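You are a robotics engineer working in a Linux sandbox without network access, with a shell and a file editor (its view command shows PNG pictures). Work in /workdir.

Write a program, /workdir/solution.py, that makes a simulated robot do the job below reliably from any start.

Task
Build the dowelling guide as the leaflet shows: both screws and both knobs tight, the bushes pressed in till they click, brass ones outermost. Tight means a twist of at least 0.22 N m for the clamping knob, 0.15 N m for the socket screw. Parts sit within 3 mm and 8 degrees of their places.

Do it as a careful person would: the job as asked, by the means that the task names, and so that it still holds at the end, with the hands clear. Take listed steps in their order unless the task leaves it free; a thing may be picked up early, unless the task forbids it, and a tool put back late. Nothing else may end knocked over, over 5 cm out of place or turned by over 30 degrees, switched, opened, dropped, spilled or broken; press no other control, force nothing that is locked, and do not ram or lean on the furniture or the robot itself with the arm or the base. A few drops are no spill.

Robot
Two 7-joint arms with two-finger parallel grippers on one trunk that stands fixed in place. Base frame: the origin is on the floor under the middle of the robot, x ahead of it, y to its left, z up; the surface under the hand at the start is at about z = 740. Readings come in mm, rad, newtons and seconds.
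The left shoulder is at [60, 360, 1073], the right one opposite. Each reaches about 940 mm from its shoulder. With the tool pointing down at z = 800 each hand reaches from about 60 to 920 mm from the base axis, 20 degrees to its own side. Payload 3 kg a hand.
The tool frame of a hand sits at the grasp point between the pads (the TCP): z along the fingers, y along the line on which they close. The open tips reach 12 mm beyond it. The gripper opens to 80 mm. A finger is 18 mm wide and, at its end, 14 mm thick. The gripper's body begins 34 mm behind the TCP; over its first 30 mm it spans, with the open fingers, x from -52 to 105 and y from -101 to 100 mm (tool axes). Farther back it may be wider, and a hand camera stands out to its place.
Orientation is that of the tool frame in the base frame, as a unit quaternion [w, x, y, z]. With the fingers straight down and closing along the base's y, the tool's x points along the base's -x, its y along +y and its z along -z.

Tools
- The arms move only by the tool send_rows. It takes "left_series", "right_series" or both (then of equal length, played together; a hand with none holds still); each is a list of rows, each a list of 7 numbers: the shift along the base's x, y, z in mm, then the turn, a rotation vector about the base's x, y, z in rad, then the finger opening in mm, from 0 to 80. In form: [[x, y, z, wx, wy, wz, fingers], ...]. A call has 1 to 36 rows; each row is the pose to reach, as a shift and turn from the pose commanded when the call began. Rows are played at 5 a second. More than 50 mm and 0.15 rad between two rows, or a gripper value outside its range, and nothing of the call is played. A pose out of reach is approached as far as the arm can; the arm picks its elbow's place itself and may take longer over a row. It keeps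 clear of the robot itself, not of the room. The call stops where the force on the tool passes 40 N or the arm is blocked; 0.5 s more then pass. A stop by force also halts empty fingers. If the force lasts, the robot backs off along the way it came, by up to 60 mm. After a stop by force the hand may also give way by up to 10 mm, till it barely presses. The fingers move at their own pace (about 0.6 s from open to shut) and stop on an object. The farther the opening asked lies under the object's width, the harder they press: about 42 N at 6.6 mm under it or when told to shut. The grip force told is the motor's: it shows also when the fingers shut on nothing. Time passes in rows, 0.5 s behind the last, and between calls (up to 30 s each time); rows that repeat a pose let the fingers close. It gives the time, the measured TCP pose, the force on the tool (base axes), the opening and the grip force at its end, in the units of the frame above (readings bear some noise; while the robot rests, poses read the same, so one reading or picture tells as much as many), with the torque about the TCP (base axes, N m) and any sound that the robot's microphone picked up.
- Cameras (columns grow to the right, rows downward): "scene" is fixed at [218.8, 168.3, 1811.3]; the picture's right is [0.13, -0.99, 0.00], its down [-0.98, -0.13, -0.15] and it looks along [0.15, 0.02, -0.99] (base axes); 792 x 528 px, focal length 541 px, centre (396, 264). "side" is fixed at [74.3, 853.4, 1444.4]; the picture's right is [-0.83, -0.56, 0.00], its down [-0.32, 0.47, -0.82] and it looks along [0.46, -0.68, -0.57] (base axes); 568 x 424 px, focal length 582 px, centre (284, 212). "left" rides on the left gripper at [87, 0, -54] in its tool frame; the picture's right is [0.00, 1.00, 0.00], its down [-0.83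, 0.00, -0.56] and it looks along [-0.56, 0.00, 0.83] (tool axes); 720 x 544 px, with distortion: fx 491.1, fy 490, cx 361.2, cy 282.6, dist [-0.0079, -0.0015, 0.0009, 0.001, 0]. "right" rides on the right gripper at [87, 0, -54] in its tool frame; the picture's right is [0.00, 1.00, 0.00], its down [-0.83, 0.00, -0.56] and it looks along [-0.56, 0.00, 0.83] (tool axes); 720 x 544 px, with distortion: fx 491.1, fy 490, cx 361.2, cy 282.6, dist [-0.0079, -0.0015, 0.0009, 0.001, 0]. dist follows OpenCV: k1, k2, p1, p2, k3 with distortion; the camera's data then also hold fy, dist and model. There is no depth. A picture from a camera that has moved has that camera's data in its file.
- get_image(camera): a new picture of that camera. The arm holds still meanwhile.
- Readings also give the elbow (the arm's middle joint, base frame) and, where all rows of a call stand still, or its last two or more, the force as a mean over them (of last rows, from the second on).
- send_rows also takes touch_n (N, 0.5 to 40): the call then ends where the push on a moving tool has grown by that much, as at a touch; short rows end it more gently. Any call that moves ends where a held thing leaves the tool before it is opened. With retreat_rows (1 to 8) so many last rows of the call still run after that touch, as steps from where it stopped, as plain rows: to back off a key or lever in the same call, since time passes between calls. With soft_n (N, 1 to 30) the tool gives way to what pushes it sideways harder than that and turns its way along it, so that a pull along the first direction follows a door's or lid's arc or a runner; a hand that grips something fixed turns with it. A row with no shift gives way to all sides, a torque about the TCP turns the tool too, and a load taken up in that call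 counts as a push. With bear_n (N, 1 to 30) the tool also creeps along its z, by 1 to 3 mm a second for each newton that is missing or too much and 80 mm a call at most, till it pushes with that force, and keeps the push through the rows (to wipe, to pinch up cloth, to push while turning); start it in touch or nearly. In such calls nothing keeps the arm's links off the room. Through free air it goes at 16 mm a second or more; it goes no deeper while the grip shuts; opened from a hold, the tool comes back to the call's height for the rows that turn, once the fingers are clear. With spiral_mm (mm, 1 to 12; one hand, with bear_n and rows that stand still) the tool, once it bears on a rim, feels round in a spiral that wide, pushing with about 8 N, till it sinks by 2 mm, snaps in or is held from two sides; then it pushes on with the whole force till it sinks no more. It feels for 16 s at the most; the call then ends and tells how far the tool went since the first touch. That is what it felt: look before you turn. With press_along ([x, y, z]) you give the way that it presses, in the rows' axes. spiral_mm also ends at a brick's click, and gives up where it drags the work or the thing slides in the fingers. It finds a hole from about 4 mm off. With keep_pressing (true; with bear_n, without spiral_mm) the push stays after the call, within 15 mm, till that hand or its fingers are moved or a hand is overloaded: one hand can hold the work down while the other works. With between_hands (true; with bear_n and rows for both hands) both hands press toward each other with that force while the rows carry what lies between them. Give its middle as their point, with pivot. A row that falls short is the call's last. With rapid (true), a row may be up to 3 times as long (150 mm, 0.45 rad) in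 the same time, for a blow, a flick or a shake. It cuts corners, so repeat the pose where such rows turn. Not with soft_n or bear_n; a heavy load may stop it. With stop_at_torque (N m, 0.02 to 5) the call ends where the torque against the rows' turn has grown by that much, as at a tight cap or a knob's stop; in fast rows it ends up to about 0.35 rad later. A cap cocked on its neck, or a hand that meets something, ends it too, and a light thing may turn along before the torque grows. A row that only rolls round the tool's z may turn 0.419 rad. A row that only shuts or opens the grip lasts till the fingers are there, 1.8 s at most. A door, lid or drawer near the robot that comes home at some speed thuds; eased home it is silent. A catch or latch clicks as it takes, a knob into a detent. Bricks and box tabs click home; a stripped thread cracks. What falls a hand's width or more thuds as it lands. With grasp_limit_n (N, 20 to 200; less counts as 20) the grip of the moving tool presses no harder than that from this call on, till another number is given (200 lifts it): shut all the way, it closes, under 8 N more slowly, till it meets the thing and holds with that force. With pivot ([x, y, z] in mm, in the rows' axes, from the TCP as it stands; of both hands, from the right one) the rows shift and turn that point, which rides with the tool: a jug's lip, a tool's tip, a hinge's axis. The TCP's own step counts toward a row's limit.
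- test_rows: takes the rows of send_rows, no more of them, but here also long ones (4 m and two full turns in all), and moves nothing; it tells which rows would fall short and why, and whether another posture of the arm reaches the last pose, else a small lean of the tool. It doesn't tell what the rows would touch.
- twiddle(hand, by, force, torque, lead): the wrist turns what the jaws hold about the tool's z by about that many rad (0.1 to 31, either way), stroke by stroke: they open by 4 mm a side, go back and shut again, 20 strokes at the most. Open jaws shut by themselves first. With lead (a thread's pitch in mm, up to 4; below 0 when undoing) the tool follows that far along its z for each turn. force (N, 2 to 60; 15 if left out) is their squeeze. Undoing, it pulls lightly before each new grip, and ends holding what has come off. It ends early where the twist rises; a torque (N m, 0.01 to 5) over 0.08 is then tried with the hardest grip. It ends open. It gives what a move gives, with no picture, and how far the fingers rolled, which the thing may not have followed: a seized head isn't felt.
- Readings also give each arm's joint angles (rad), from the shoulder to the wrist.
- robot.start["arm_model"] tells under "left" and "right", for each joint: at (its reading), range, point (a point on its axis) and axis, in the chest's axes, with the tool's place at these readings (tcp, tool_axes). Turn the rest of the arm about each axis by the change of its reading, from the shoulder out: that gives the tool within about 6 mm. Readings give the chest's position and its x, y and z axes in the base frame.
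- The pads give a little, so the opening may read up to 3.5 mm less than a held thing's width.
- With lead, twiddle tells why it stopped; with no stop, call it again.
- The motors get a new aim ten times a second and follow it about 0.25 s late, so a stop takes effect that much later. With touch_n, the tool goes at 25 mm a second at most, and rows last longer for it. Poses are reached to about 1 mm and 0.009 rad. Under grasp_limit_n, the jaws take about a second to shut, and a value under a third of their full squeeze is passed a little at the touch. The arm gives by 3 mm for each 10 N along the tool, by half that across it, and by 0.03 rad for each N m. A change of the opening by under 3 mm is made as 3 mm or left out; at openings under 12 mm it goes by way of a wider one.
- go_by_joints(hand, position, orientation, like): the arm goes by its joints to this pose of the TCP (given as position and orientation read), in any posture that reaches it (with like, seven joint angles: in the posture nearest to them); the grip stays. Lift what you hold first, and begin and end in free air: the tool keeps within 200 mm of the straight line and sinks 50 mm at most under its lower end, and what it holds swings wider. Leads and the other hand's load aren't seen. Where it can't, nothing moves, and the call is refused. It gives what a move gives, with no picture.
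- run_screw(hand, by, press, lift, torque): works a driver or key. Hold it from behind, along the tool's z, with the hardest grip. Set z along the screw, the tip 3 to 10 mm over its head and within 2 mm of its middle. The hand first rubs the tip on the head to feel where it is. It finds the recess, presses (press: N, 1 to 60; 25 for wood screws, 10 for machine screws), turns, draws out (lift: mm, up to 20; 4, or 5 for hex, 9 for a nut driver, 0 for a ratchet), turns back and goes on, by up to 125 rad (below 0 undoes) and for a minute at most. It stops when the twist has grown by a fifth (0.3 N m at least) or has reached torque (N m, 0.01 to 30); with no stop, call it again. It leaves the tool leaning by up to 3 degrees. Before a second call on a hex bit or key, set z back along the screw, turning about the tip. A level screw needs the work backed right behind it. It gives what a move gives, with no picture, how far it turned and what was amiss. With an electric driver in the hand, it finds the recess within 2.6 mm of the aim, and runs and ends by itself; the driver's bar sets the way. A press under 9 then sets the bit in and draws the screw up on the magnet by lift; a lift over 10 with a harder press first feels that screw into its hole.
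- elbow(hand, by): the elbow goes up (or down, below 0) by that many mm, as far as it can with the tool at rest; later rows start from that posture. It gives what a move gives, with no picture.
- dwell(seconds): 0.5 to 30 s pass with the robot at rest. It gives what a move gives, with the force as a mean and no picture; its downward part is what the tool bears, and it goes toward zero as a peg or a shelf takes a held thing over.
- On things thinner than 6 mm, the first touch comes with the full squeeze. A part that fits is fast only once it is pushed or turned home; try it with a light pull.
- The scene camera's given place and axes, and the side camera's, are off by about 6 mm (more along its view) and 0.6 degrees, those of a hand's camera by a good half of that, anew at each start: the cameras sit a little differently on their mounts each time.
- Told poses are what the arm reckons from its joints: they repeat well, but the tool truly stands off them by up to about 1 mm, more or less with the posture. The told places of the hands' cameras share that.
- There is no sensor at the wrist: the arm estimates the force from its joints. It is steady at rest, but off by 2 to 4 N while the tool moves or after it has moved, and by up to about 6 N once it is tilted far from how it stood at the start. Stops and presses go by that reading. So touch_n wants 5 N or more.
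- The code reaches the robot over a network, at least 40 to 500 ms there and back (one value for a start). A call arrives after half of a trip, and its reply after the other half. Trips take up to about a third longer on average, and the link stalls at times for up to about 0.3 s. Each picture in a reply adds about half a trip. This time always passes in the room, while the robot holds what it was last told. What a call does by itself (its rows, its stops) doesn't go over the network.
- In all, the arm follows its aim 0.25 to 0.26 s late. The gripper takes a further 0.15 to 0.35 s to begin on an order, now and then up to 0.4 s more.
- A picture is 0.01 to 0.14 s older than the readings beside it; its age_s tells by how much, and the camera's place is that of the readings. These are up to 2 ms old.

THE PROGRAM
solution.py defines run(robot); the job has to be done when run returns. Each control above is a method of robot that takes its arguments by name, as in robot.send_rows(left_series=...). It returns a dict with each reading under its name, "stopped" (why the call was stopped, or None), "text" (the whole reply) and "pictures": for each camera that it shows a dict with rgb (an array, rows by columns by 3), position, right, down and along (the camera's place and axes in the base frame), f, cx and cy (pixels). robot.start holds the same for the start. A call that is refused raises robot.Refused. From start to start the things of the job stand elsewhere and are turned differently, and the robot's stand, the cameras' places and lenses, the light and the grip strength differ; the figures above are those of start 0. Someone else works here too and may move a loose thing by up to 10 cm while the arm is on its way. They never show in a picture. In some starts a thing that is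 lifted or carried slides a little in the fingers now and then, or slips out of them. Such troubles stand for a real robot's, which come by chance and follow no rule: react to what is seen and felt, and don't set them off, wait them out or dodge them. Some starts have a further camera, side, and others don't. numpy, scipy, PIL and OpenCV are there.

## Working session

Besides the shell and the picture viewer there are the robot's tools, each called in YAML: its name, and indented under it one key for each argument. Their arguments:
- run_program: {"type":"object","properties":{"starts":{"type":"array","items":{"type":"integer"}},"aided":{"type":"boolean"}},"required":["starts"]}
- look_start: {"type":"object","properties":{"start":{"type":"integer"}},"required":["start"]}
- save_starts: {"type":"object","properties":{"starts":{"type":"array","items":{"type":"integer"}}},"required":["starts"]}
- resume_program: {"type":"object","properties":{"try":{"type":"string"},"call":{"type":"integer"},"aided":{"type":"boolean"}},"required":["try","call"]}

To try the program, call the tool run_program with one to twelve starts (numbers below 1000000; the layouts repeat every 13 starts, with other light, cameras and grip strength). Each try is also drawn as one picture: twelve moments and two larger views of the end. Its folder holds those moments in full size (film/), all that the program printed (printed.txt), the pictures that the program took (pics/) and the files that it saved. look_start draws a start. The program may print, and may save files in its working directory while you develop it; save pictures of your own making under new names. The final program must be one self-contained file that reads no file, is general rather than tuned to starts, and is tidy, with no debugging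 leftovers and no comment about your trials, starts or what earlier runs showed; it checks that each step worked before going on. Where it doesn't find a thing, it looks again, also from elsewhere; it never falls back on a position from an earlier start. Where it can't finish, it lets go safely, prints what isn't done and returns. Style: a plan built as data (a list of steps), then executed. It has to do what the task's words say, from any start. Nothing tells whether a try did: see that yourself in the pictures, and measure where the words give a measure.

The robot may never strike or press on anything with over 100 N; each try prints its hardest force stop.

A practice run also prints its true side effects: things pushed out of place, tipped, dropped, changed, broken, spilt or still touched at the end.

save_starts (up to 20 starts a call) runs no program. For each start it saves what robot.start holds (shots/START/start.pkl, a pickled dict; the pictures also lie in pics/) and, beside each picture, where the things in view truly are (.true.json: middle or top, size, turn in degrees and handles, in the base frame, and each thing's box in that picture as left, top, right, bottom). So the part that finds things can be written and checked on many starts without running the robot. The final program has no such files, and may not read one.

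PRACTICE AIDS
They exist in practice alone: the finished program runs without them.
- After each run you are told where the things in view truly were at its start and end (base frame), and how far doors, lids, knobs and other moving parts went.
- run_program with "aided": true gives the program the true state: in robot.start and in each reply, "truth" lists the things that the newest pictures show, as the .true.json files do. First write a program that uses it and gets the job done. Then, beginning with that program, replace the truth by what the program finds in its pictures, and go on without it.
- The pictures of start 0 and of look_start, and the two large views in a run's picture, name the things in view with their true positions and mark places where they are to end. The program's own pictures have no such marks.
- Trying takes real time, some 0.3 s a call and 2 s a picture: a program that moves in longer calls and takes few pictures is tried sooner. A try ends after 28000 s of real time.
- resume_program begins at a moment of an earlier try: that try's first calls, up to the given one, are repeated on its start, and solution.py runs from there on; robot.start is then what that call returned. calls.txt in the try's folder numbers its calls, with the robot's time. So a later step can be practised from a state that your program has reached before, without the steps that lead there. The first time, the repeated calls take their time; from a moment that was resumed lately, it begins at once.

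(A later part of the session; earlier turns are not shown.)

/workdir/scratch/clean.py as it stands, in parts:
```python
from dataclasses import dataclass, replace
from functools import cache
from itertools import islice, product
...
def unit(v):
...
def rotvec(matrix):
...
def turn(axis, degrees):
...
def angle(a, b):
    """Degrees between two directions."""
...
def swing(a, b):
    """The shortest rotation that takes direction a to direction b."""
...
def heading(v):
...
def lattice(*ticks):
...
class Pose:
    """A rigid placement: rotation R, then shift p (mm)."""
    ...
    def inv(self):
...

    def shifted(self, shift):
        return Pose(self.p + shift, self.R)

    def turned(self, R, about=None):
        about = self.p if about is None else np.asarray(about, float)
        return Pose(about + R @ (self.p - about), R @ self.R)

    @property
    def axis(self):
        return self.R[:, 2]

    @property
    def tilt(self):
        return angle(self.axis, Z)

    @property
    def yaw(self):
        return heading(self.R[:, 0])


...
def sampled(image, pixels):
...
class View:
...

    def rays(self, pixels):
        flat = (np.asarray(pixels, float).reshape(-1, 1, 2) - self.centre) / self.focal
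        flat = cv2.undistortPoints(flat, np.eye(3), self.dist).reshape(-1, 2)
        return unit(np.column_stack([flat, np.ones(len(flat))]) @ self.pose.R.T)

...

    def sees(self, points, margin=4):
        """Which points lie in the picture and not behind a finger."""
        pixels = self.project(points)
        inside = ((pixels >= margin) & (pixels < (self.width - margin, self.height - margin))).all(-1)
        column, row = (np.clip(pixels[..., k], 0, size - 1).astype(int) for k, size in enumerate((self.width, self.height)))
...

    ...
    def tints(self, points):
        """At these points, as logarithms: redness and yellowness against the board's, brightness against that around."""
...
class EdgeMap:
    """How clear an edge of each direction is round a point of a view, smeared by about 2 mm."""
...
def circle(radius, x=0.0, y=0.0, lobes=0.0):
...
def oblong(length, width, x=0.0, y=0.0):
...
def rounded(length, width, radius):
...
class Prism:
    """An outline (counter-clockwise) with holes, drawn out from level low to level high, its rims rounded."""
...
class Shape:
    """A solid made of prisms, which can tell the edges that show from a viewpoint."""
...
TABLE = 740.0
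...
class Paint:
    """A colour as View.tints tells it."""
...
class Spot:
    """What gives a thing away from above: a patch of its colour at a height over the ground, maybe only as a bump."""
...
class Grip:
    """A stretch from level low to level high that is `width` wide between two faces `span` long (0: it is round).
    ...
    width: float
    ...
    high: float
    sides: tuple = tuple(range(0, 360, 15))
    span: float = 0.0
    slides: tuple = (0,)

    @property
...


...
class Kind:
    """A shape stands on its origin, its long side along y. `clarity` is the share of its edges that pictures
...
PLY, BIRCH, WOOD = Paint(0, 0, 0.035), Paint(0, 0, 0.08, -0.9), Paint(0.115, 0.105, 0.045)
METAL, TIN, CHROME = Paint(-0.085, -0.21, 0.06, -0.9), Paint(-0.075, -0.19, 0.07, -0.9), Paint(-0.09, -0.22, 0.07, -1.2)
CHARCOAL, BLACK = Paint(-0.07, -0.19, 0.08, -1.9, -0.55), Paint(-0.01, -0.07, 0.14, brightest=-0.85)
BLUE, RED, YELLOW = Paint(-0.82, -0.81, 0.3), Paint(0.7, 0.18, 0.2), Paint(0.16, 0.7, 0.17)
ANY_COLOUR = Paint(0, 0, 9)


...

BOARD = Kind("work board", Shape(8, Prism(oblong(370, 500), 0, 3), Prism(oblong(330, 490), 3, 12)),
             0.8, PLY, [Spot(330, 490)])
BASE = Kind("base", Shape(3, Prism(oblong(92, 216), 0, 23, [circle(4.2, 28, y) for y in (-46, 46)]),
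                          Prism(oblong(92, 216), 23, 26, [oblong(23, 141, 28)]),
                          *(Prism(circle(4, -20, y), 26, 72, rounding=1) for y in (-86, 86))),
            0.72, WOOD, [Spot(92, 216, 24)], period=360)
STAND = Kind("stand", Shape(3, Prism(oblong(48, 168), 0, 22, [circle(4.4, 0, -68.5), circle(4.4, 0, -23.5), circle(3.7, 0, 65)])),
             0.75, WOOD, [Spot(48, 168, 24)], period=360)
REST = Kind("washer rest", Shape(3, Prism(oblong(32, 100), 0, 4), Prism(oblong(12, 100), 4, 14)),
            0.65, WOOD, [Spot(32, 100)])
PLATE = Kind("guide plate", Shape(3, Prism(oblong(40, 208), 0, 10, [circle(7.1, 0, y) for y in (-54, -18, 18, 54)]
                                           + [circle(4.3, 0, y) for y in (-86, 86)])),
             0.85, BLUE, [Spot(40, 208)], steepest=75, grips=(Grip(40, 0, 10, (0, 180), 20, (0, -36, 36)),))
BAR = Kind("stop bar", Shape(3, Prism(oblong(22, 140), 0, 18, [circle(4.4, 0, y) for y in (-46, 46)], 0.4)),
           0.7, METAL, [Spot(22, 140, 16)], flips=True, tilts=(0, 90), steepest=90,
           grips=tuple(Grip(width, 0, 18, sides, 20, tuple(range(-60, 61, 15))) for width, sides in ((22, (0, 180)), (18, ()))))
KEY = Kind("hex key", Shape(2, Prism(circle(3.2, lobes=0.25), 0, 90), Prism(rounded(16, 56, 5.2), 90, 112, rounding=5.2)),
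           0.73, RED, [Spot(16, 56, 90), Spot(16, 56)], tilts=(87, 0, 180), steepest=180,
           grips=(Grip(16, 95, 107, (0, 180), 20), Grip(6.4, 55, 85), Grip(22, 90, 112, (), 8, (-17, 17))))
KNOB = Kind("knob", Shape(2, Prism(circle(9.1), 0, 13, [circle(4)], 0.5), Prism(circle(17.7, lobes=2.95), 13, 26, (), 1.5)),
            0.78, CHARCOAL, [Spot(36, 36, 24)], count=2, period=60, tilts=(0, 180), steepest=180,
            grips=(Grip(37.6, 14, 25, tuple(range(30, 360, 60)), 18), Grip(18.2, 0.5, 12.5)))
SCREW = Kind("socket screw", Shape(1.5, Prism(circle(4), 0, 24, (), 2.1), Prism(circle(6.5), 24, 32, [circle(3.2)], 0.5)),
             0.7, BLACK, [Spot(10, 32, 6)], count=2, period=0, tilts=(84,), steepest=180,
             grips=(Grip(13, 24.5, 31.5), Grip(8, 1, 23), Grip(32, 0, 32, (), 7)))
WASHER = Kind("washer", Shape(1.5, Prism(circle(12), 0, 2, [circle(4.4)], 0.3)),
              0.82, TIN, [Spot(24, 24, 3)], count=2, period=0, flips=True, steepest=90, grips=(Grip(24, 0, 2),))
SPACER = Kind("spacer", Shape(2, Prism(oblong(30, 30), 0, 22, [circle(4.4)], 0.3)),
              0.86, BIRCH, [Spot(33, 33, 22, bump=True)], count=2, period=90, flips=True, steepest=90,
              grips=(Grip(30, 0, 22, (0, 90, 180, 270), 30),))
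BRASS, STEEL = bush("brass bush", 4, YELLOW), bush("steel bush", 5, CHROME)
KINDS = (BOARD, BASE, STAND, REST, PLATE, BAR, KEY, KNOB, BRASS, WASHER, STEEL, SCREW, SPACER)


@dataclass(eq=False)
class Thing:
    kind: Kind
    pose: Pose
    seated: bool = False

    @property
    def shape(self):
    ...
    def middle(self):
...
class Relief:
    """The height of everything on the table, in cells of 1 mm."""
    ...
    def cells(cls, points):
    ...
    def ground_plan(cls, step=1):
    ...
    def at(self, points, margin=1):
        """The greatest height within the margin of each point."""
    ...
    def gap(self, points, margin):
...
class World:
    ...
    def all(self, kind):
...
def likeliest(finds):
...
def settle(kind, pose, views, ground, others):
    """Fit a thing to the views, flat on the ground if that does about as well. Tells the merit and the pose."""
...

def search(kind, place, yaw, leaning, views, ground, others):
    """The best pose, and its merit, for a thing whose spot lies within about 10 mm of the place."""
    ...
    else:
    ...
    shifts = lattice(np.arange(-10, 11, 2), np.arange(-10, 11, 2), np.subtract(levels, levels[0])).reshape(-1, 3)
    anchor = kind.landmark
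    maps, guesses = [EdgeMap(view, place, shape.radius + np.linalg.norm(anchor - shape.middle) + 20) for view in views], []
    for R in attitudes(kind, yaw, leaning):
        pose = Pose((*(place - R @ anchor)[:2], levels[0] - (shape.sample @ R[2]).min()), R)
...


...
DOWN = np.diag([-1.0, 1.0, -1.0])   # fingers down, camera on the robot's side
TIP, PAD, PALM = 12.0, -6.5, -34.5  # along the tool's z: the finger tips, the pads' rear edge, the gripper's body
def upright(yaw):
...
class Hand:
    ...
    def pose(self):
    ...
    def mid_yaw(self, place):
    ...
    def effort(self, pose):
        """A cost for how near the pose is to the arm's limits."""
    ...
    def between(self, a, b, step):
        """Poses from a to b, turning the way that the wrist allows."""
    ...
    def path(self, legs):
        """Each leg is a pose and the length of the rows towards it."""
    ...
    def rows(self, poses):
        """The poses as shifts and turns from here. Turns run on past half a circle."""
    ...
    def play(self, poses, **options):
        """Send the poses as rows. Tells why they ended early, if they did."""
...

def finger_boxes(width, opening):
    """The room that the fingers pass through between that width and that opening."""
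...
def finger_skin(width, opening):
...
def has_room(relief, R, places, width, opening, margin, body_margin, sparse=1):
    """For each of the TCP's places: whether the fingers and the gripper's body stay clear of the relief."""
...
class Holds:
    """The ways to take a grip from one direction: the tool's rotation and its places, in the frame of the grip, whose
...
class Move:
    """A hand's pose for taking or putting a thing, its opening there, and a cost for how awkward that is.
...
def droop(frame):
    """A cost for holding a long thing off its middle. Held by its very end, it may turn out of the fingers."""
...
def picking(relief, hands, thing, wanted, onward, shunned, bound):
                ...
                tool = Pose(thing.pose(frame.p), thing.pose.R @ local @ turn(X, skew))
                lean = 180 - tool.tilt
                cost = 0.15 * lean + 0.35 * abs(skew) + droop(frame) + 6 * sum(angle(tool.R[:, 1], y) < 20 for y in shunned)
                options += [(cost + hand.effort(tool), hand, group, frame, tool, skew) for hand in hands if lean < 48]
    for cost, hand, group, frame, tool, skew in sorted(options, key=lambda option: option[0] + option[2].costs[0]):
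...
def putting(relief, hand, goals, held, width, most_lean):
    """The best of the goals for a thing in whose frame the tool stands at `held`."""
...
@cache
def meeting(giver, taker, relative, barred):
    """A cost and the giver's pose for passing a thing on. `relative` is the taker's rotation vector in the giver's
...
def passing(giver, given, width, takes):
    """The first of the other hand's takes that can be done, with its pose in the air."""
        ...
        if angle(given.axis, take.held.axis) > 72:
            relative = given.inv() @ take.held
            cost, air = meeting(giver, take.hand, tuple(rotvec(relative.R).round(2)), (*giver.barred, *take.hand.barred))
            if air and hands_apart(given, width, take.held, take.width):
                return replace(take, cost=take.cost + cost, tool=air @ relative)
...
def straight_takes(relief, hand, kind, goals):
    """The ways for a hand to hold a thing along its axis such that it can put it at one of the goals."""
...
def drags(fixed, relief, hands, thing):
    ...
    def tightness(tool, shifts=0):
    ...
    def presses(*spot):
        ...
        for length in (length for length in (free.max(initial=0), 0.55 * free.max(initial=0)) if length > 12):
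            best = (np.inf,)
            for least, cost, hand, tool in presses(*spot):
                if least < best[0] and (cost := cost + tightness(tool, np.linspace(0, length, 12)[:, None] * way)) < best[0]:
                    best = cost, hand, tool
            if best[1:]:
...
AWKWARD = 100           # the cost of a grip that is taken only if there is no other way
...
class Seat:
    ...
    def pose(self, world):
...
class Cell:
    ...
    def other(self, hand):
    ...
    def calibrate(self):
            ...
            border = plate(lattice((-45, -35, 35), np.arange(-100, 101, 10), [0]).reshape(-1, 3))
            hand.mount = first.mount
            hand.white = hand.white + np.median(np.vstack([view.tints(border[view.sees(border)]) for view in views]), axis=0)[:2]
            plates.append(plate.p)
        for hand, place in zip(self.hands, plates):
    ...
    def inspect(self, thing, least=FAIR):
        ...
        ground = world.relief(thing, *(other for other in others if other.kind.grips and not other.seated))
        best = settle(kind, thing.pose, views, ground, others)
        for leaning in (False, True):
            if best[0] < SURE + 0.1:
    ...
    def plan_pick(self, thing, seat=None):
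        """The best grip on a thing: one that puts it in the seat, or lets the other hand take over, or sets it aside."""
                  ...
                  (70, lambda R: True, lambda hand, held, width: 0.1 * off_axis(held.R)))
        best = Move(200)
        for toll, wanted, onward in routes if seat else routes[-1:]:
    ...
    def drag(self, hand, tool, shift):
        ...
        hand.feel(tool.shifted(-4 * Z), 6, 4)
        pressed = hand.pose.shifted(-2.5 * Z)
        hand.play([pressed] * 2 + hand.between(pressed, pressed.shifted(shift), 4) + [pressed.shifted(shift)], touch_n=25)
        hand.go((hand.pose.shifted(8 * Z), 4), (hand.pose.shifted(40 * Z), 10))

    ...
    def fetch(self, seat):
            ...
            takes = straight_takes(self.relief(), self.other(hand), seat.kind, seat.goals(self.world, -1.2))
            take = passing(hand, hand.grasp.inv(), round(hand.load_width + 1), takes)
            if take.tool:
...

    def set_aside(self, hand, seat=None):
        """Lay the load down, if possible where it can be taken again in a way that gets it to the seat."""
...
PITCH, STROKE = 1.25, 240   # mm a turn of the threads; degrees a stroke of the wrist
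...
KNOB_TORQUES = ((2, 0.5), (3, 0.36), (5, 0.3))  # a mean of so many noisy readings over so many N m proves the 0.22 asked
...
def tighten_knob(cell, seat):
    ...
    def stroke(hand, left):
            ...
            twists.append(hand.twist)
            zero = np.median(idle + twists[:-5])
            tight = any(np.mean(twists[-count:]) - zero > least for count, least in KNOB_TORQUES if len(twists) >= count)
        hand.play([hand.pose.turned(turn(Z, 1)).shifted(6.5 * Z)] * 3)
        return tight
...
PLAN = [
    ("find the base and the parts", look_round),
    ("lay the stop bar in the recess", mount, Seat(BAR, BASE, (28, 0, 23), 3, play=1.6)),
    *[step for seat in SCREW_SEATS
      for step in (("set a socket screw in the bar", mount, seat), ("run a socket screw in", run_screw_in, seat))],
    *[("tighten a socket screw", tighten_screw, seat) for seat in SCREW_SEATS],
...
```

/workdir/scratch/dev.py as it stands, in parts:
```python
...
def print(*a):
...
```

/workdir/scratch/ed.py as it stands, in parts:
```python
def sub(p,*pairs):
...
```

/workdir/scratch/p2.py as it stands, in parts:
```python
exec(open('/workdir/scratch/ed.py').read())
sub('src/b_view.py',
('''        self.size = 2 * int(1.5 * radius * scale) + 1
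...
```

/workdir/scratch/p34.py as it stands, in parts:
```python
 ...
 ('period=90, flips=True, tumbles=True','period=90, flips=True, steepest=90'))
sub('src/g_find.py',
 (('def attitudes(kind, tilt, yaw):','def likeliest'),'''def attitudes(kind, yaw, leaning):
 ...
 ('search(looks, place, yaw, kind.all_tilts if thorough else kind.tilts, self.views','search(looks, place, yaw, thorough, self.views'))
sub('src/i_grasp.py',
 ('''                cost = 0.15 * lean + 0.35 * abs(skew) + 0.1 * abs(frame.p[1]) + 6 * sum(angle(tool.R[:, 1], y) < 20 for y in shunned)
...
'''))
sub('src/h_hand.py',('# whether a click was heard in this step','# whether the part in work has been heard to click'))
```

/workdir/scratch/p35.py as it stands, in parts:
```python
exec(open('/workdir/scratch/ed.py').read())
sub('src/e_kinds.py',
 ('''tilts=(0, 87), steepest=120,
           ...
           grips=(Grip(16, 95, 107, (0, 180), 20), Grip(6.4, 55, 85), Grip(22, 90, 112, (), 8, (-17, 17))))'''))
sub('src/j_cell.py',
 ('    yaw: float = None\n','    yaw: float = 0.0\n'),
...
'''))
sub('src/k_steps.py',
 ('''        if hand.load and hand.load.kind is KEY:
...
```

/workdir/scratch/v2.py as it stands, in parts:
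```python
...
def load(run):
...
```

```bash
cd /workdir && awk 'length>120 {print FILENAME":"FNR":"$0}' src/*.py | sed 's/^src\///' | cut -c1-175
```

```text
b_view.py:72:        column, row = (np.clip(pixels[..., k], 0, size - 1).astype(int) for k, size in enumerate((self.width, self.height)))
b_view.py:80:        """At these points, as logarithms: redness and yellowness against the board's, brightness against that around."""
b_view.py:83:        return np.stack([red - green - self.white[0], green - blue - self.white[1], green - sampled(self.light, pixels / 16)], -1)
d_fit.py:41:            rows.append(np.hstack([pull @ axes, np.cross(points - middle, pull) @ axes, -slope, -np.cross(local, slope)]))
e_kinds.py:101:STAND = Kind("stand", Shape(3, Prism(oblong(48, 168), 0, 22, [circle(4.4, 0, -68.5), circle(4.4, 0, -23.5), circle(3.7, 0, 65)])),
e_kinds.py:110:           grips=tuple(Grip(width, 0, 18, sides, 20, tuple(range(-60, 61, 15))) for width, sides in ((22, (0, 180)), (18, ()))))
e_kinds.py:111:KEY = Kind("hex key", Shape(2, Prism(circle(3.2, lobes=0.25), 0, 90), Prism(rounded(16, 56, 5.2), 90, 112, rounding=5.2)),
e_kinds.py:114:KNOB = Kind("knob", Shape(2, Prism(circle(9.1), 0, 13, [circle(4)], 0.5), Prism(circle(17.7, lobes=2.95), 13, 26, (), 1.5)),
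e_kinds.py:117:SCREW = Kind("socket screw", Shape(1.5, Prism(circle(4), 0, 24, (), 2.1), Prism(circle(6.5), 24, 32, [circle(3.2)], 0.5)),
f_world.py:83:        on = max((np.abs((left - p) @ n) < 3 for p, n in zip(corners[:, 0], normals) if abs(n[0]) > 0.75 and n[0] * n[2] < -0.25),
f_world.py:91:        heights = np.maximum(heights, span * np.minimum(middle[2] - (plan - middle[:2]) @ normal[:2] / normal[2], TABLE + 330))
g_find.py:29:        chosen.append(max(left, key=lambda view: min(angle(view.pose.p - point, other.pose.p - point) for other in chosen)))
g_find.py:80:    maps, guesses = [EdgeMap(view, place, shape.radius + np.linalg.norm(anchor - shape.middle) + 20) for view in views], []
g_find.py:89:    return likeliest(settle(kind, pose, views, ground, others) for _, pose in sorted(guesses, key=lambda guess: -guess[0])[:3])
h_hand.py:73:        down, aside = np.degrees([np.arctan2(axis @ inward, axis @ forearm), np.arcsin(axis[:2] @ (-outward[1], outward[0]))])
h_hand.py:92:        return (0.02 * max(0, reach - 470) + 0.1 * max(0, 290 - reach) + 0.15 * np.clip(30 - down, 0, 50) + 0.8 * max(0, 15 - bend)
i_grasp.py:5:BODY = np.array([((-25, -101, -46), (25, 101, PALM)), ((-32, -103, -110), (32, 103, -46)), ((-53, -18, -86), (-28, 18, -44)),
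i_grasp.py:6:                 ((30, -17, -72), (106, 17, -41)), ((-52, -52, -250), (52, 52, -110))], float)     # boxes in the tool frame
i_grasp.py:7:ROOMS = ((0, 12, 4, 8), (3, 8, 2.5, 6), (7, 5, 1.5, 5), (20, 5, 1.5, 1))    # cost, the jaws' play, margins of fingers and body
i_grasp.py:21:        points = lattice(*(np.linspace(a, b, 2 + int((b - a) / step)) for a, b, step in zip(low, high, spacing))).reshape(-1, 3)
i_grasp.py:92:                found.append(Holds(grip, frames, R, *map(np.array, zip(*sorted(options, key=lambda option: option[1])))))
i_grasp.py:131:                cost = 0.15 * lean + 0.35 * abs(skew) + droop(frame) + 6 * sum(angle(tool.R[:, 1], y) < 20 for y in shunned)
i_grasp.py:197:            cost, air = meeting(giver, take.hand, tuple(rotvec(relative.R).round(2)), (*giver.barred, *take.hand.barred))
i_grasp.py:220:        ticks = [[-half * np.sign(rise)] if abs(rise) > 0.02 else [0, -0.6 * half, 0.6 * half] for rise, half in zip(R[2], (8, 13))]
i_grasp.py:223:            presses += [(0.3 * (180 - tool.tilt) + 0.3 * np.hypot(x, y) + hand.effort(tool), hand, tool) for hand in hands]
i_grasp.py:234:        rooms = (cost for cost, _, *margins in ROOMS if has_room(relief, tool.R, tool.p + shifts, 0, 0, *margins, sparse=2).all())
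i_grasp.py:249:                if least < best[0] and (cost := cost + tightness(tool, np.linspace(0, length, 12)[:, None] * way)) < best[0]:
j_cell.py:161:            hand.white = hand.white + np.median(np.vstack([view.tints(border[view.sees(border)]) for view in views]), axis=0)[:2]
j_cell.py:233:        for doubt, slide, slack in ((0, 0, firm), (0.06, 0, (0.4, 0.4, 1, 4, 4, 3)), *((0.15, slide, firm) for slide in slides)):
j_cell.py:248:            found += islice((pose for pose in poses if hand.effort(pose) < 9 and has_room(relief, pose.R, pose.p, 0, 80, 10, 15)), 1)
j_cell.py:266:                best = likeliest([best, search(kind, place, heading(thing.pose.R[:, 1]) - 90, leaning, views, ground, others)])
j_cell.py:274:        """The best grip on a thing: one that puts it in the seat, or lets the other hand take over, or sets it aside."""
j_cell.py:279:            thing.pose = Pose(thing.pose.p, np.column_stack([across, np.cross(thing.pose.axis, across), thing.pose.axis]))
j_cell.py:284:        routes = ((0, lambda R: off_axis(R) <= seat.lean, lambda hand, held, width: putting(relief, hand, goals, held, width, seat.lean).cost),
j_cell.py:285:                  (30, lambda R: angle(R[:, 2], -Z) > 72 or kind.flips, lambda hand, held, width: passing(hand, held, width, takes(hand)).cost),
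j_cell.py:295:        """The best way to slide a thing to where it can be taken, near the board. Small loose parts in the way go along."""
j_cell.py:326:        hand.play([pressed] * 2 + hand.between(pressed, pressed.shifted(shift), 4) + [pressed.shifted(shift)], touch_n=25)
j_cell.py:353:            if thing not in inspected and (thing in doubted or thing.pose.tilt > 0.5 or move.cost > AWKWARD or self.shunned):
j_cell.py:392:        if hand.load.kind is KEY and 1 < hand.load.pose.tilt < 12:      # askew in its hole, it would take the stand along
j_cell.py:425:        return putting(self.relief(), hand, seat.goals(self.world, 1), hand.grasp.inv(), round(hand.load_width + 1), seat.lean + 7)
j_cell.py:459:        room = cv2.distanceTransform((np.abs(relief.at(Relief.ground_plan()) - level) < 1).astype(np.uint8), cv2.DIST_L2, 3)
j_cell.py:461:        places = sorted(places, key=lambda p: 0.03 * np.linalg.norm(p - hand.load.middle) - min(room[Relief.cells(p)], 55))
j_cell.py:463:        tilt = next((tilt for tilt in kind.tilts + (180,) * kind.flips if abs(tilt - straight.tilt) < 48), straight.tilt)
j_cell.py:465:        lowest = np.vstack([kind.shape.sample, hand.grasp.inv()(finger_skin(round(hand.width), round(hand.width) + 12))])
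j_cell.py:467:            poses = [Pose(place - R @ kind.shape.middle, R) for R in (turn(Z, yaw) @ rest for yaw in range(k * 15 % step, 360, step))]
j_cell.py:481:        move = next((move for move, thing in zip(moves, laid) if seat and self.plan_pick(thing, seat).cost < 70), moves[0])
k_steps.py:7:KNOB_TORQUES = ((2, 0.5), (3, 0.36), (5, 0.3))  # a mean of so many noisy readings over so many N m proves the 0.22 asked
k_steps.py:102:    sweeps = {hand: [Pose(start, upright(hand.mid_yaw(start) + off)) for off in (118, 0, 118 - STROKE)] for hand in cell.hands}
k_steps.py:178:            tight = any(np.mean(twists[-count:]) - zero > least for count, least in KNOB_TORQUES if len(twists) >= count)
```

```bash
cd /workdir && cp -r src scratch/src_036 && python3 - <<'E'
exec(open('/workdir/scratch/ed.py').read())
sub('src/a_geom.py',('from dataclasses import dataclass, replace','''"""Builds the dowelling guide in the order of its leaflet.

The things are known by their shapes and colours, and found by fitting the shapes to the hand cameras' pictures.
Grips and ways are planned against a height map of the table. PLAN, at the end, lists the steps. Each step checks
its result; after a trouble the robot frees its hands, looks round afresh and tries the step again.
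Lengths are in mm, and angles in degrees unless they are rotation vectors.
"""
from dataclasses import dataclass, replace'''))
sub('src/b_view.py',
 (('    def rays(self','    def sees('),''),
 ('''        column, row = (np.clip(pixels[..., k], 0, size - 1).astype(int) for k, size in enumerate((self.width, self.height)))
''','''        column, row = np.moveaxis(np.clip(pixels, 0, (self.width - 1, self.height - 1)).astype(int), -1, 0)
'''),
 ('''"""At these points, as logarithms: redness and yellowness against the board's, brightness against that around."""''',
  '''"""At the points, as logarithms: redness and yellowness over the board's, brightness over that around."""'''),
 ('''        return np.stack([red - green - self.white[0], green - blue - self.white[1], green - sampled(self.light, pixels / 16)], -1)
''','''        around = sampled(self.light, pixels / 16)
        return np.stack([red - green - self.white[0], green - blue - self.white[1], green - around], -1)
'''))
sub('src/d_fit.py',
 ('''            rows.append(np.hstack([pull @ axes, np.cross(points - middle, pull) @ axes, -slope, -np.cross(local, slope)]))
''','''            lever = np.cross(points - middle, pull)
            rows.append(np.hstack([pull @ axes, lever @ axes, -slope, -np.cross(local, slope)]))
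'''))
sub('src/e_kinds.py',
 ('''METAL, TIN, CHROME = Paint(-0.085, -0.21, 0.06, -0.9), Paint(-0.075, -0.19, 0.07, -0.9), Paint(-0.09, -0.22, 0.07, -1.2)
''','''METAL, TIN = Paint(-0.085, -0.21, 0.06, -0.9), Paint(-0.075, -0.19, 0.07, -0.9)
'''),
 ('''ANY_COLOUR = Paint(0, 0, 9)
''','''CHROME, ANY_COLOUR = Paint(-0.09, -0.22, 0.07, -1.2), Paint(0, 0, 9)
'''),
 (('BOARD = Kind(','BRASS, STEEL ='),'''BOARD = Kind("work board",
             Shape(8, Prism(oblong(370, 500), 0, 3), Prism(oblong(330, 490), 3, 12)),
             0.8, PLY, [Spot(330, 490)])
BASE = Kind("base",
            Shape(3, Prism(oblong(92, 216), 0, 23, [circle(4.2, 28, y) for y in (-46, 46)]),
                  Prism(oblong(92, 216), 23, 26, [oblong(23, 141, 28)]),
                  *(Prism(circle(4, -20, y), 26, 72, rounding=1) for y in (-86, 86))),
            0.72, WOOD, [Spot(92, 216, 24)], period=360)
STAND = Kind("stand",
             Shape(3, Prism(oblong(48, 168), 0, 22, [circle(4.4, 0, -68.5), circle(4.4, 0, -23.5), circle(3.7, 0, 65)])),
             0.75, WOOD, [Spot(48, 168, 24)], period=360)
REST = Kind("washer rest",
            Shape(3, Prism(oblong(32, 100), 0, 4), Prism(oblong(12, 100), 4, 14)),
            0.65, WOOD, [Spot(32, 100)])
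PLATE = Kind("guide plate",
             Shape(3, Prism(oblong(40, 208), 0, 10,
                            [circle(7.1, 0, y) for y in (-54, -18, 18, 54)] + [circle(4.3, 0, y) for y in (-86, 86)])),
             0.85, BLUE, [Spot(40, 208)], steepest=75,
             grips=(Grip(40, 0, 10, (0, 180), 20, (0, -36, 36)),))
BAR = Kind("stop bar",
           Shape(3, Prism(oblong(22, 140), 0, 18, [circle(4.4, 0, y) for y in (-46, 46)], 0.4)),
           0.7, METAL, [Spot(22, 140, 16)], flips=True, tilts=(0, 90), steepest=90,
           grips=(Grip(22, 0, 18, (0, 180), 20, range(-60, 61, 15)), Grip(18, 0, 18, (), 20, range(-60, 61, 15))))
KEY = Kind("hex key",
           Shape(2, Prism(circle(3.2, lobes=0.25), 0, 90), Prism(rounded(16, 56, 5.2), 90, 112, rounding=5.2)),
           0.73, RED, [Spot(16, 56, 90), Spot(16, 56)], tilts=(87, 0, 180), steepest=180,
           grips=(Grip(16, 95, 107, (0, 180), 20), Grip(6.4, 55, 85), Grip(22, 90, 112, (), 8, (-17, 17))))
KNOB = Kind("knob",
            Shape(2, Prism(circle(9.1), 0, 13, [circle(4)], 0.5), Prism(circle(17.7, lobes=2.95), 13, 26, (), 1.5)),
            0.78, CHARCOAL, [Spot(36, 36, 24)], count=2, period=60, tilts=(0, 180), steepest=180,
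            grips=(Grip(37.6, 14, 25, range(30, 360, 60), 18), Grip(18.2, 0.5, 12.5)))
SCREW = Kind("socket screw",
             Shape(1.5, Prism(circle(4), 0, 24, (), 2.1), Prism(circle(6.5), 24, 32, [circle(3.2)], 0.5)),
             0.7, BLACK, [Spot(10, 32, 6)], count=2, period=0, tilts=(84,), steepest=180,
             grips=(Grip(13, 24.5, 31.5), Grip(8, 1, 23), Grip(32, 0, 32, (), 7)))
WASHER = Kind("washer",
              Shape(1.5, Prism(circle(12), 0, 2, [circle(4.4)], 0.3)),
              0.82, TIN, [Spot(24, 24, 3)], count=2, period=0, flips=True, steepest=90,
              grips=(Grip(24, 0, 2),))
SPACER = Kind("spacer",
              Shape(2, Prism(oblong(30, 30), 0, 22, [circle(4.4)], 0.3)),
              0.86, BIRCH, [Spot(33, 33, 22, bump=True)], count=2, period=90, flips=True, steepest=90,
              grips=(Grip(30, 0, 22, (0, 90, 180, 270), 30),))
'''),
 ('''             Shape(3, Prism(oblong(48, 168), 0, 22, [circle(4.4, 0, -68.5), circle(4.4, 0, -23.5), circle(3.7, 0, 65)])),
''','''             Shape(3, Prism(oblong(48, 168), 0, 22,
                            [circle(4.4, 0, -68.5), circle(4.4, 0, -23.5), circle(3.7, 0, 65)])),
'''),
 ('''    sides: tuple = tuple(range(0, 360, 15))
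    span: float = 0.0
    slides: tuple = (0,)
''','''    sides: Sequence = range(0, 360, 15)
    span: float = 0.0
    slides: Sequence = (0,)
'''))
sub('src/a_geom.py',('from dataclasses import dataclass, replace\n','from collections.abc import Sequence\nfrom dataclasses import dataclass, replace\n'))
sub('src/f_world.py',
 ('''        on = max((np.abs((left - p) @ n) < 3 for p, n in zip(corners[:, 0], normals) if abs(n[0]) > 0.75 and n[0] * n[2] < -0.25),
                 key=np.sum, default=np.zeros(1))
''','''        planes = [(p, n) for p, n in zip(corners[:, 0], normals) if abs(n[0]) > 0.75 and n[0] * n[2] < -0.25]
        on = max((np.abs((left - p) @ n) < 3 for p, n in planes), key=np.sum, default=np.zeros(1))
'''),
 ('''        heights = np.maximum(heights, span * np.minimum(middle[2] - (plan - middle[:2]) @ normal[:2] / normal[2], TABLE + 330))
''','''        sheet = middle[2] - (plan - middle[:2]) @ normal[:2] / normal[2]
        heights = np.maximum(heights, span * np.minimum(sheet, TABLE + 330))
'''))
sub('src/g_find.py',
 ('''        chosen.append(max(left, key=lambda view: min(angle(view.pose.p - point, other.pose.p - point) for other in chosen)))
''','''        sights = [view.pose.p - point for view in chosen]
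        chosen.append(max(left, key=lambda view: min(angle(view.pose.p - point, sight) for sight in sights)))
'''),
 ('''    anchor = kind.landmark
    maps, guesses = [EdgeMap(view, place, shape.radius + np.linalg.norm(anchor - shape.middle) + 20) for view in views], []
''','''    anchor, guesses = kind.landmark, []
    maps = [EdgeMap(view, place, shape.radius + np.linalg.norm(anchor - shape.middle) + 20) for view in views]
'''),
 ('''    return likeliest(settle(kind, pose, views, ground, others) for _, pose in sorted(guesses, key=lambda guess: -guess[0])[:3])
''','''    guesses.sort(key=lambda guess: -guess[0])
    return likeliest(settle(kind, pose, views, ground, others) for _, pose in guesses[:3])
'''))
sub('src/h_hand.py',
 ('''        down, aside = np.degrees([np.arctan2(axis @ inward, axis @ forearm), np.arcsin(axis[:2] @ (-outward[1], outward[0]))])
''','''        down = np.degrees(np.arctan2(axis @ inward, axis @ forearm))
        aside = np.degrees(np.arcsin(axis[:2] @ (-outward[1], outward[0])))
'''),
 ('''        return (0.02 * max(0, reach - 470) + 0.1 * max(0, 290 - reach) + 0.15 * np.clip(30 - down, 0, 50) + 0.8 * max(0, 15 - bend)
                + 4 * (wound / 148) ** 4)
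''','''        return (0.02 * max(0, reach - 470) + 0.1 * max(0, 290 - reach) + 0.15 * np.clip(30 - down, 0, 50)
                + 0.8 * max(0, 15 - bend) + 4 * (wound / 148) ** 4)
'''))
sub('src/i_grasp.py',
 (('BODY = np.array(','def finger_boxes'),'''# The gripper's body, its camera and the wrist, as boxes in the tool frame.
BODY = np.array([((-25, -101, -46), (25, 101, PALM)), ((-32, -103, -110), (32, 103, -46)),
                 ((-53, -18, -86), (-28, 18, -44)), ((30, -17, -72), (106, 17, -41)),
                 ((-52, -52, -250), (52, 52, -110))], float)
# From roomy to tight: a cost, the jaws' play, the margins round the fingers and round the body.
ROOMS = ((0, 12, 4, 8), (3, 8, 2.5, 6), (7, 5, 1.5, 5), (20, 5, 1.5, 1))


'''),
 ('''        points = lattice(*(np.linspace(a, b, 2 + int((b - a) / step)) for a, b, step in zip(low, high, spacing))).reshape(-1, 3)
''','''        ticks = (np.linspace(a, b, 2 + int((b - a) / step)) for a, b, step in zip(low, high, spacing))
        points = lattice(*ticks).reshape(-1, 3)
'''),
 ('''                found.append(Holds(grip, frames, R, *map(np.array, zip(*sorted(options, key=lambda option: option[1])))))
''','''                options.sort(key=lambda option: option[1])
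                found.append(Holds(grip, frames, R, *map(np.array, zip(*options))))
'''),
 ('''                lean = 180 - tool.tilt
                cost = 0.15 * lean + 0.35 * abs(skew) + droop(frame) + 6 * sum(angle(tool.R[:, 1], y) < 20 for y in shunned)
''','''                lean, failures = 180 - tool.tilt, sum(angle(tool.R[:, 1], y) < 20 for y in shunned)
                cost = 0.15 * lean + 0.35 * abs(skew) + droop(frame) + 6 * failures
'''),
 ('def meeting(giver, taker, relative, barred):','def meeting(giver, taker, relative, _barred):'),
 ('''            relative = given.inv() @ take.held
            cost, air = meeting(giver, take.hand, tuple(rotvec(relative.R).round(2)), (*giver.barred, *take.hand.barred))
''','''            relative, barred = given.inv() @ take.held, (*giver.barred, *take.hand.barred)
            cost, air = meeting(giver, take.hand, tuple(rotvec(relative.R).round(2)), barred)
'''),
 ('''        ticks = [[-half * np.sign(rise)] if abs(rise) > 0.02 else [0, -0.6 * half, 0.6 * half] for rise, half in zip(R[2], (8, 13))]
''','''        ticks = [[-half * np.sign(rise)] if abs(rise) > 0.02 else [0, -0.6 * half, 0.6 * half]
                 for rise, half in zip(R[2], (8, 13))]
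'''),
 ('''            presses += [(0.3 * (180 - tool.tilt) + 0.3 * np.hypot(x, y) + hand.effort(tool), hand, tool) for hand in hands]
''','''            cost = 0.3 * (180 - tool.tilt) + 0.3 * np.hypot(x, y)
            presses += [(cost + hand.effort(tool), hand, tool) for hand in hands]
'''),
 ('''        rooms = (cost for cost, _, *margins in ROOMS if has_room(relief, tool.R, tool.p + shifts, 0, 0, *margins, sparse=2).all())
        return next(rooms, np.inf)
''','''        return next((cost for cost, _, *margins in ROOMS
                     if has_room(relief, tool.R, tool.p + shifts, 0, 0, *margins, sparse=2).all()), np.inf)
'''),
 ('''            best = (np.inf,)
            for least, cost, hand, tool in presses(*spot):
                if least < best[0] and (cost := cost + tightness(tool, np.linspace(0, length, 12)[:, None] * way)) < best[0]:
''','''            best, shifts = (np.inf,), np.linspace(0, length, 12)[:, None] * way
            for least, cost, hand, tool in presses(*spot):
                if least < best[0] and (cost := cost + tightness(tool, shifts)) < best[0]:
'''))
sub('src/j_cell.py',
 ('''            hand.mount = first.mount
            hand.white = hand.white + np.median(np.vstack([view.tints(border[view.sees(border)]) for view in views]), axis=0)[:2]
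''','''            tints = np.vstack([view.tints(border[view.sees(border)]) for view in views])
            hand.mount, hand.white = first.mount, hand.white + np.median(tints, axis=0)[:2]
'''),
 ('''        for doubt, slide, slack in ((0, 0, firm), (0.06, 0, (0.4, 0.4, 1, 4, 4, 3)), *((0.15, slide, firm) for slide in slides)):
''','''        guesses = [(0, 0, firm), (0.06, 0, (0.4, 0.4, 1, 4, 4, 3))] + [(0.15, slide, firm) for slide in slides]
        for doubt, slide, slack in guesses:
'''),
 ('''            found += islice((pose for pose in poses if hand.effort(pose) < 9 and has_room(relief, pose.R, pose.p, 0, 80, 10, 15)), 1)
''','''            found += islice((pose for pose in poses
                             if hand.effort(pose) < 9 and has_room(relief, pose.R, pose.p, 0, 80, 10, 15)), 1)
'''),
 ('''        best = settle(kind, thing.pose, views, ground, others)
''','''        best, yaw = settle(kind, thing.pose, views, ground, others), heading(thing.pose.R[:, 1]) - 90
'''),
 ('search(kind, place, heading(thing.pose.R[:, 1]) - 90, leaning,','search(kind, place, yaw, leaning,'),
 (('''        """The best grip on a thing: one''','''        best = Move(200)'''),'''        """The best grip on a thing: to put it in the seat, else to pass it to the other hand, else to set it aside."""
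        relief, goals, kind = self.relief(thing), seat and seat.goals(self.world, -1.2), thing.kind
        takes = cache(lambda hand: straight_takes(relief, self.other(hand), kind, goals))
        if not kind.period and 1 < thing.pose.tilt < 179:
            axis, across = thing.pose.axis, unit(np.cross(Z, thing.pose.axis))
            thing.pose = Pose(thing.pose.p, np.column_stack([across, np.cross(axis, across), axis]))

        def off_axis(R):
            return min(angle(R[:, 2], -Z), angle(R[:, 2], Z) if kind.flips else 180)

        routes = ((0, lambda R: off_axis(R) <= seat.lean,
                   lambda hand, held, width: putting(relief, hand, goals, held, width, seat.lean).cost),
                  (30, lambda R: angle(R[:, 2], -Z) > 72 or kind.flips,
                   lambda hand, held, width: passing(hand, held, width, takes(hand)).cost),
                  (70, lambda R: True,
                   lambda hand, held, width: 0.1 * off_axis(held.R)))
'''),
 ('''"""The best way to slide a thing to where it can be taken, near the board. Small loose parts in the way go along."""''',
  '''"""The best way to slide a thing to where it can be taken, near the board. Small parts in the way go along."""'''),
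 ('''        pressed = hand.pose.shifted(-2.5 * Z)
        hand.play([pressed] * 2 + hand.between(pressed, pressed.shifted(shift), 4) + [pressed.shifted(shift)], touch_n=25)
''','''        start, end = hand.pose.shifted(-2.5 * Z), hand.pose.shifted(shift - 2.5 * Z)
        hand.play([start, start, *hand.between(start, end, 4), end], touch_n=25)
'''),
 ('''            if thing not in inspected and (thing in doubted or thing.pose.tilt > 0.5 or move.cost > AWKWARD or self.shunned):
''','''            tricky = thing in doubted or thing.pose.tilt > 0.5 or move.cost > AWKWARD or self.shunned
            if tricky and thing not in inspected:
'''),
 ('''        if hand.load.kind is KEY and 1 < hand.load.pose.tilt < 12:      # askew in its hole, it would take the stand along
''','''        if hand.load.kind is KEY and 1 < hand.load.pose.tilt < 12:  # askew in its hole, it would lift the stand
'''),
 ('''        return putting(self.relief(), hand, seat.goals(self.world, 1), hand.grasp.inv(), round(hand.load_width + 1), seat.lean + 7)
''','''        return putting(self.relief(), hand, seat.goals(self.world, 1), *hand.hold, seat.lean + 7)
'''),
 ('passing(hand, hand.grasp.inv(), round(hand.load_width + 1), takes)','passing(hand, *hand.hold, takes)'),
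 (('''        room = cv2.distanceTransform(''','''    def set_aside'''),'''        bare = np.abs(relief.at(Relief.ground_plan()) - level) < 1
        room = np.minimum(cv2.distanceTransform(bare.astype(np.uint8), cv2.DIST_L2, 3), 55)
        places = board(lattice(np.arange(-140, 101, 20), np.arange(-210, 211, 20), [12]).reshape(-1, 3))
        places = sorted(places, key=lambda p: 0.03 * np.linalg.norm(p - hand.load.middle) - room[Relief.cells(p)])
        hanging, tilts = Pose(R=DOWN @ hand.grasp.R), kind.tilts + (180,) * kind.flips
        tilt = next((tilt for tilt in tilts if abs(tilt - hanging.tilt) < 48), hanging.tilt)
        rest = swing(hanging.axis, turn(Z, heading(hanging.axis)) @ turn(Y, tilt) @ Z) @ hanging.R
        fingers = finger_skin(round(hand.width), round(hand.width) + 12)
        lowest = np.vstack([kind.shape.sample, hand.grasp.inv()(fingers)])
        for (margin, step), (k, place) in product(((10, 90), (3, 15)), enumerate(places[:150])):
            turns = [turn(Z, yaw) @ rest for yaw in range(k * 15 % step, 360, step)]
            poses = [Pose(place - R @ kind.shape.middle, R) for R in turns]
            poses = [pose.shifted((level + 3 - pose(lowest)[:, 2].min()) * Z) for pose in poses]
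            poses = [pose for pose in poses if relief.gap(pose(kind.shape.sample), margin) > 2]
            if (move := putting(relief, hand, poses, *hand.hold, 48)).tool:
                yield move

'''),
 ('''        move = next((move for move, thing in zip(moves, laid) if seat and self.plan_pick(thing, seat).cost < 70), moves[0])
''','''        handy = (move for move, thing in zip(moves, laid) if seat and self.plan_pick(thing, seat).cost < 70)
        move = next(handy, moves[0])
'''))
sub('src/h_hand.py',('''    @property
    def wound_up(self):''','''    @property
    def hold(self):
        """The tool's pose in the frame of its load, and the load's width between the fingers."""
        return self.grasp.inv(), round(self.load_width + 1)

    @property
    def wound_up(self):'''))
sub('src/k_steps.py',
 ('''KNOB_TORQUES = ((2, 0.5), (3, 0.36), (5, 0.3))  # a mean of so many noisy readings over so many N m proves the 0.22 asked
''','''KNOB_TORQUES = ((2, 0.5), (3, 0.36), (5, 0.3))  # the mean of so many noisy readings (N m) proves the 0.22 asked
'''),
 ('''    sweeps = {hand: [Pose(start, upright(hand.mid_yaw(start) + off)) for off in (118, 0, 118 - STROKE)] for hand in cell.hands}
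''','''    sweeps = {hand: [Pose(start, upright(hand.mid_yaw(start) + off)) for off in (118, 0, 118 - STROKE)]
              for hand in cell.hands}
'''),
 ('''            zero = np.median(idle + twists[:-5])
            tight = any(np.mean(twists[-count:]) - zero > least for count, least in KNOB_TORQUES if len(twists) >= count)
''','''            felt = twists - np.median(idle + twists[:-5])
            tight = any(len(felt) >= count and felt[-count:].mean() > least for count, least in KNOB_TORQUES)
'''))
E
cat src/*.py > scratch/clean.py; python3 scratch/lint.py; awk 'length>120 {print FILENAME":"FNR":"$0}' src/*.py; python3 -c "
import sys; sys.path.insert(0,'scratch'); import clean, numpy as np; print(len(clean.PLAN), [1.0,2.0]-np.median([1.,2.]))"; grep -n "on_level\|\.rays" scratch/*.py | grep -v clean | head -3
```

```text
unused arg meeting _barred
undefined set()
2203 lines; Counter()
23 [-0.5  0.5]
```

```bash
cd /workdir && sed -i 's/felt = twists - np.median(idle + twists\[:-5\])/felt = np.subtract(twists, np.median(idle + twists[:-5]))/' src/k_steps.py && scratch/mk.sh 'LIMIT=7000; TROUBLES=9'
```

```text
(no output)
```

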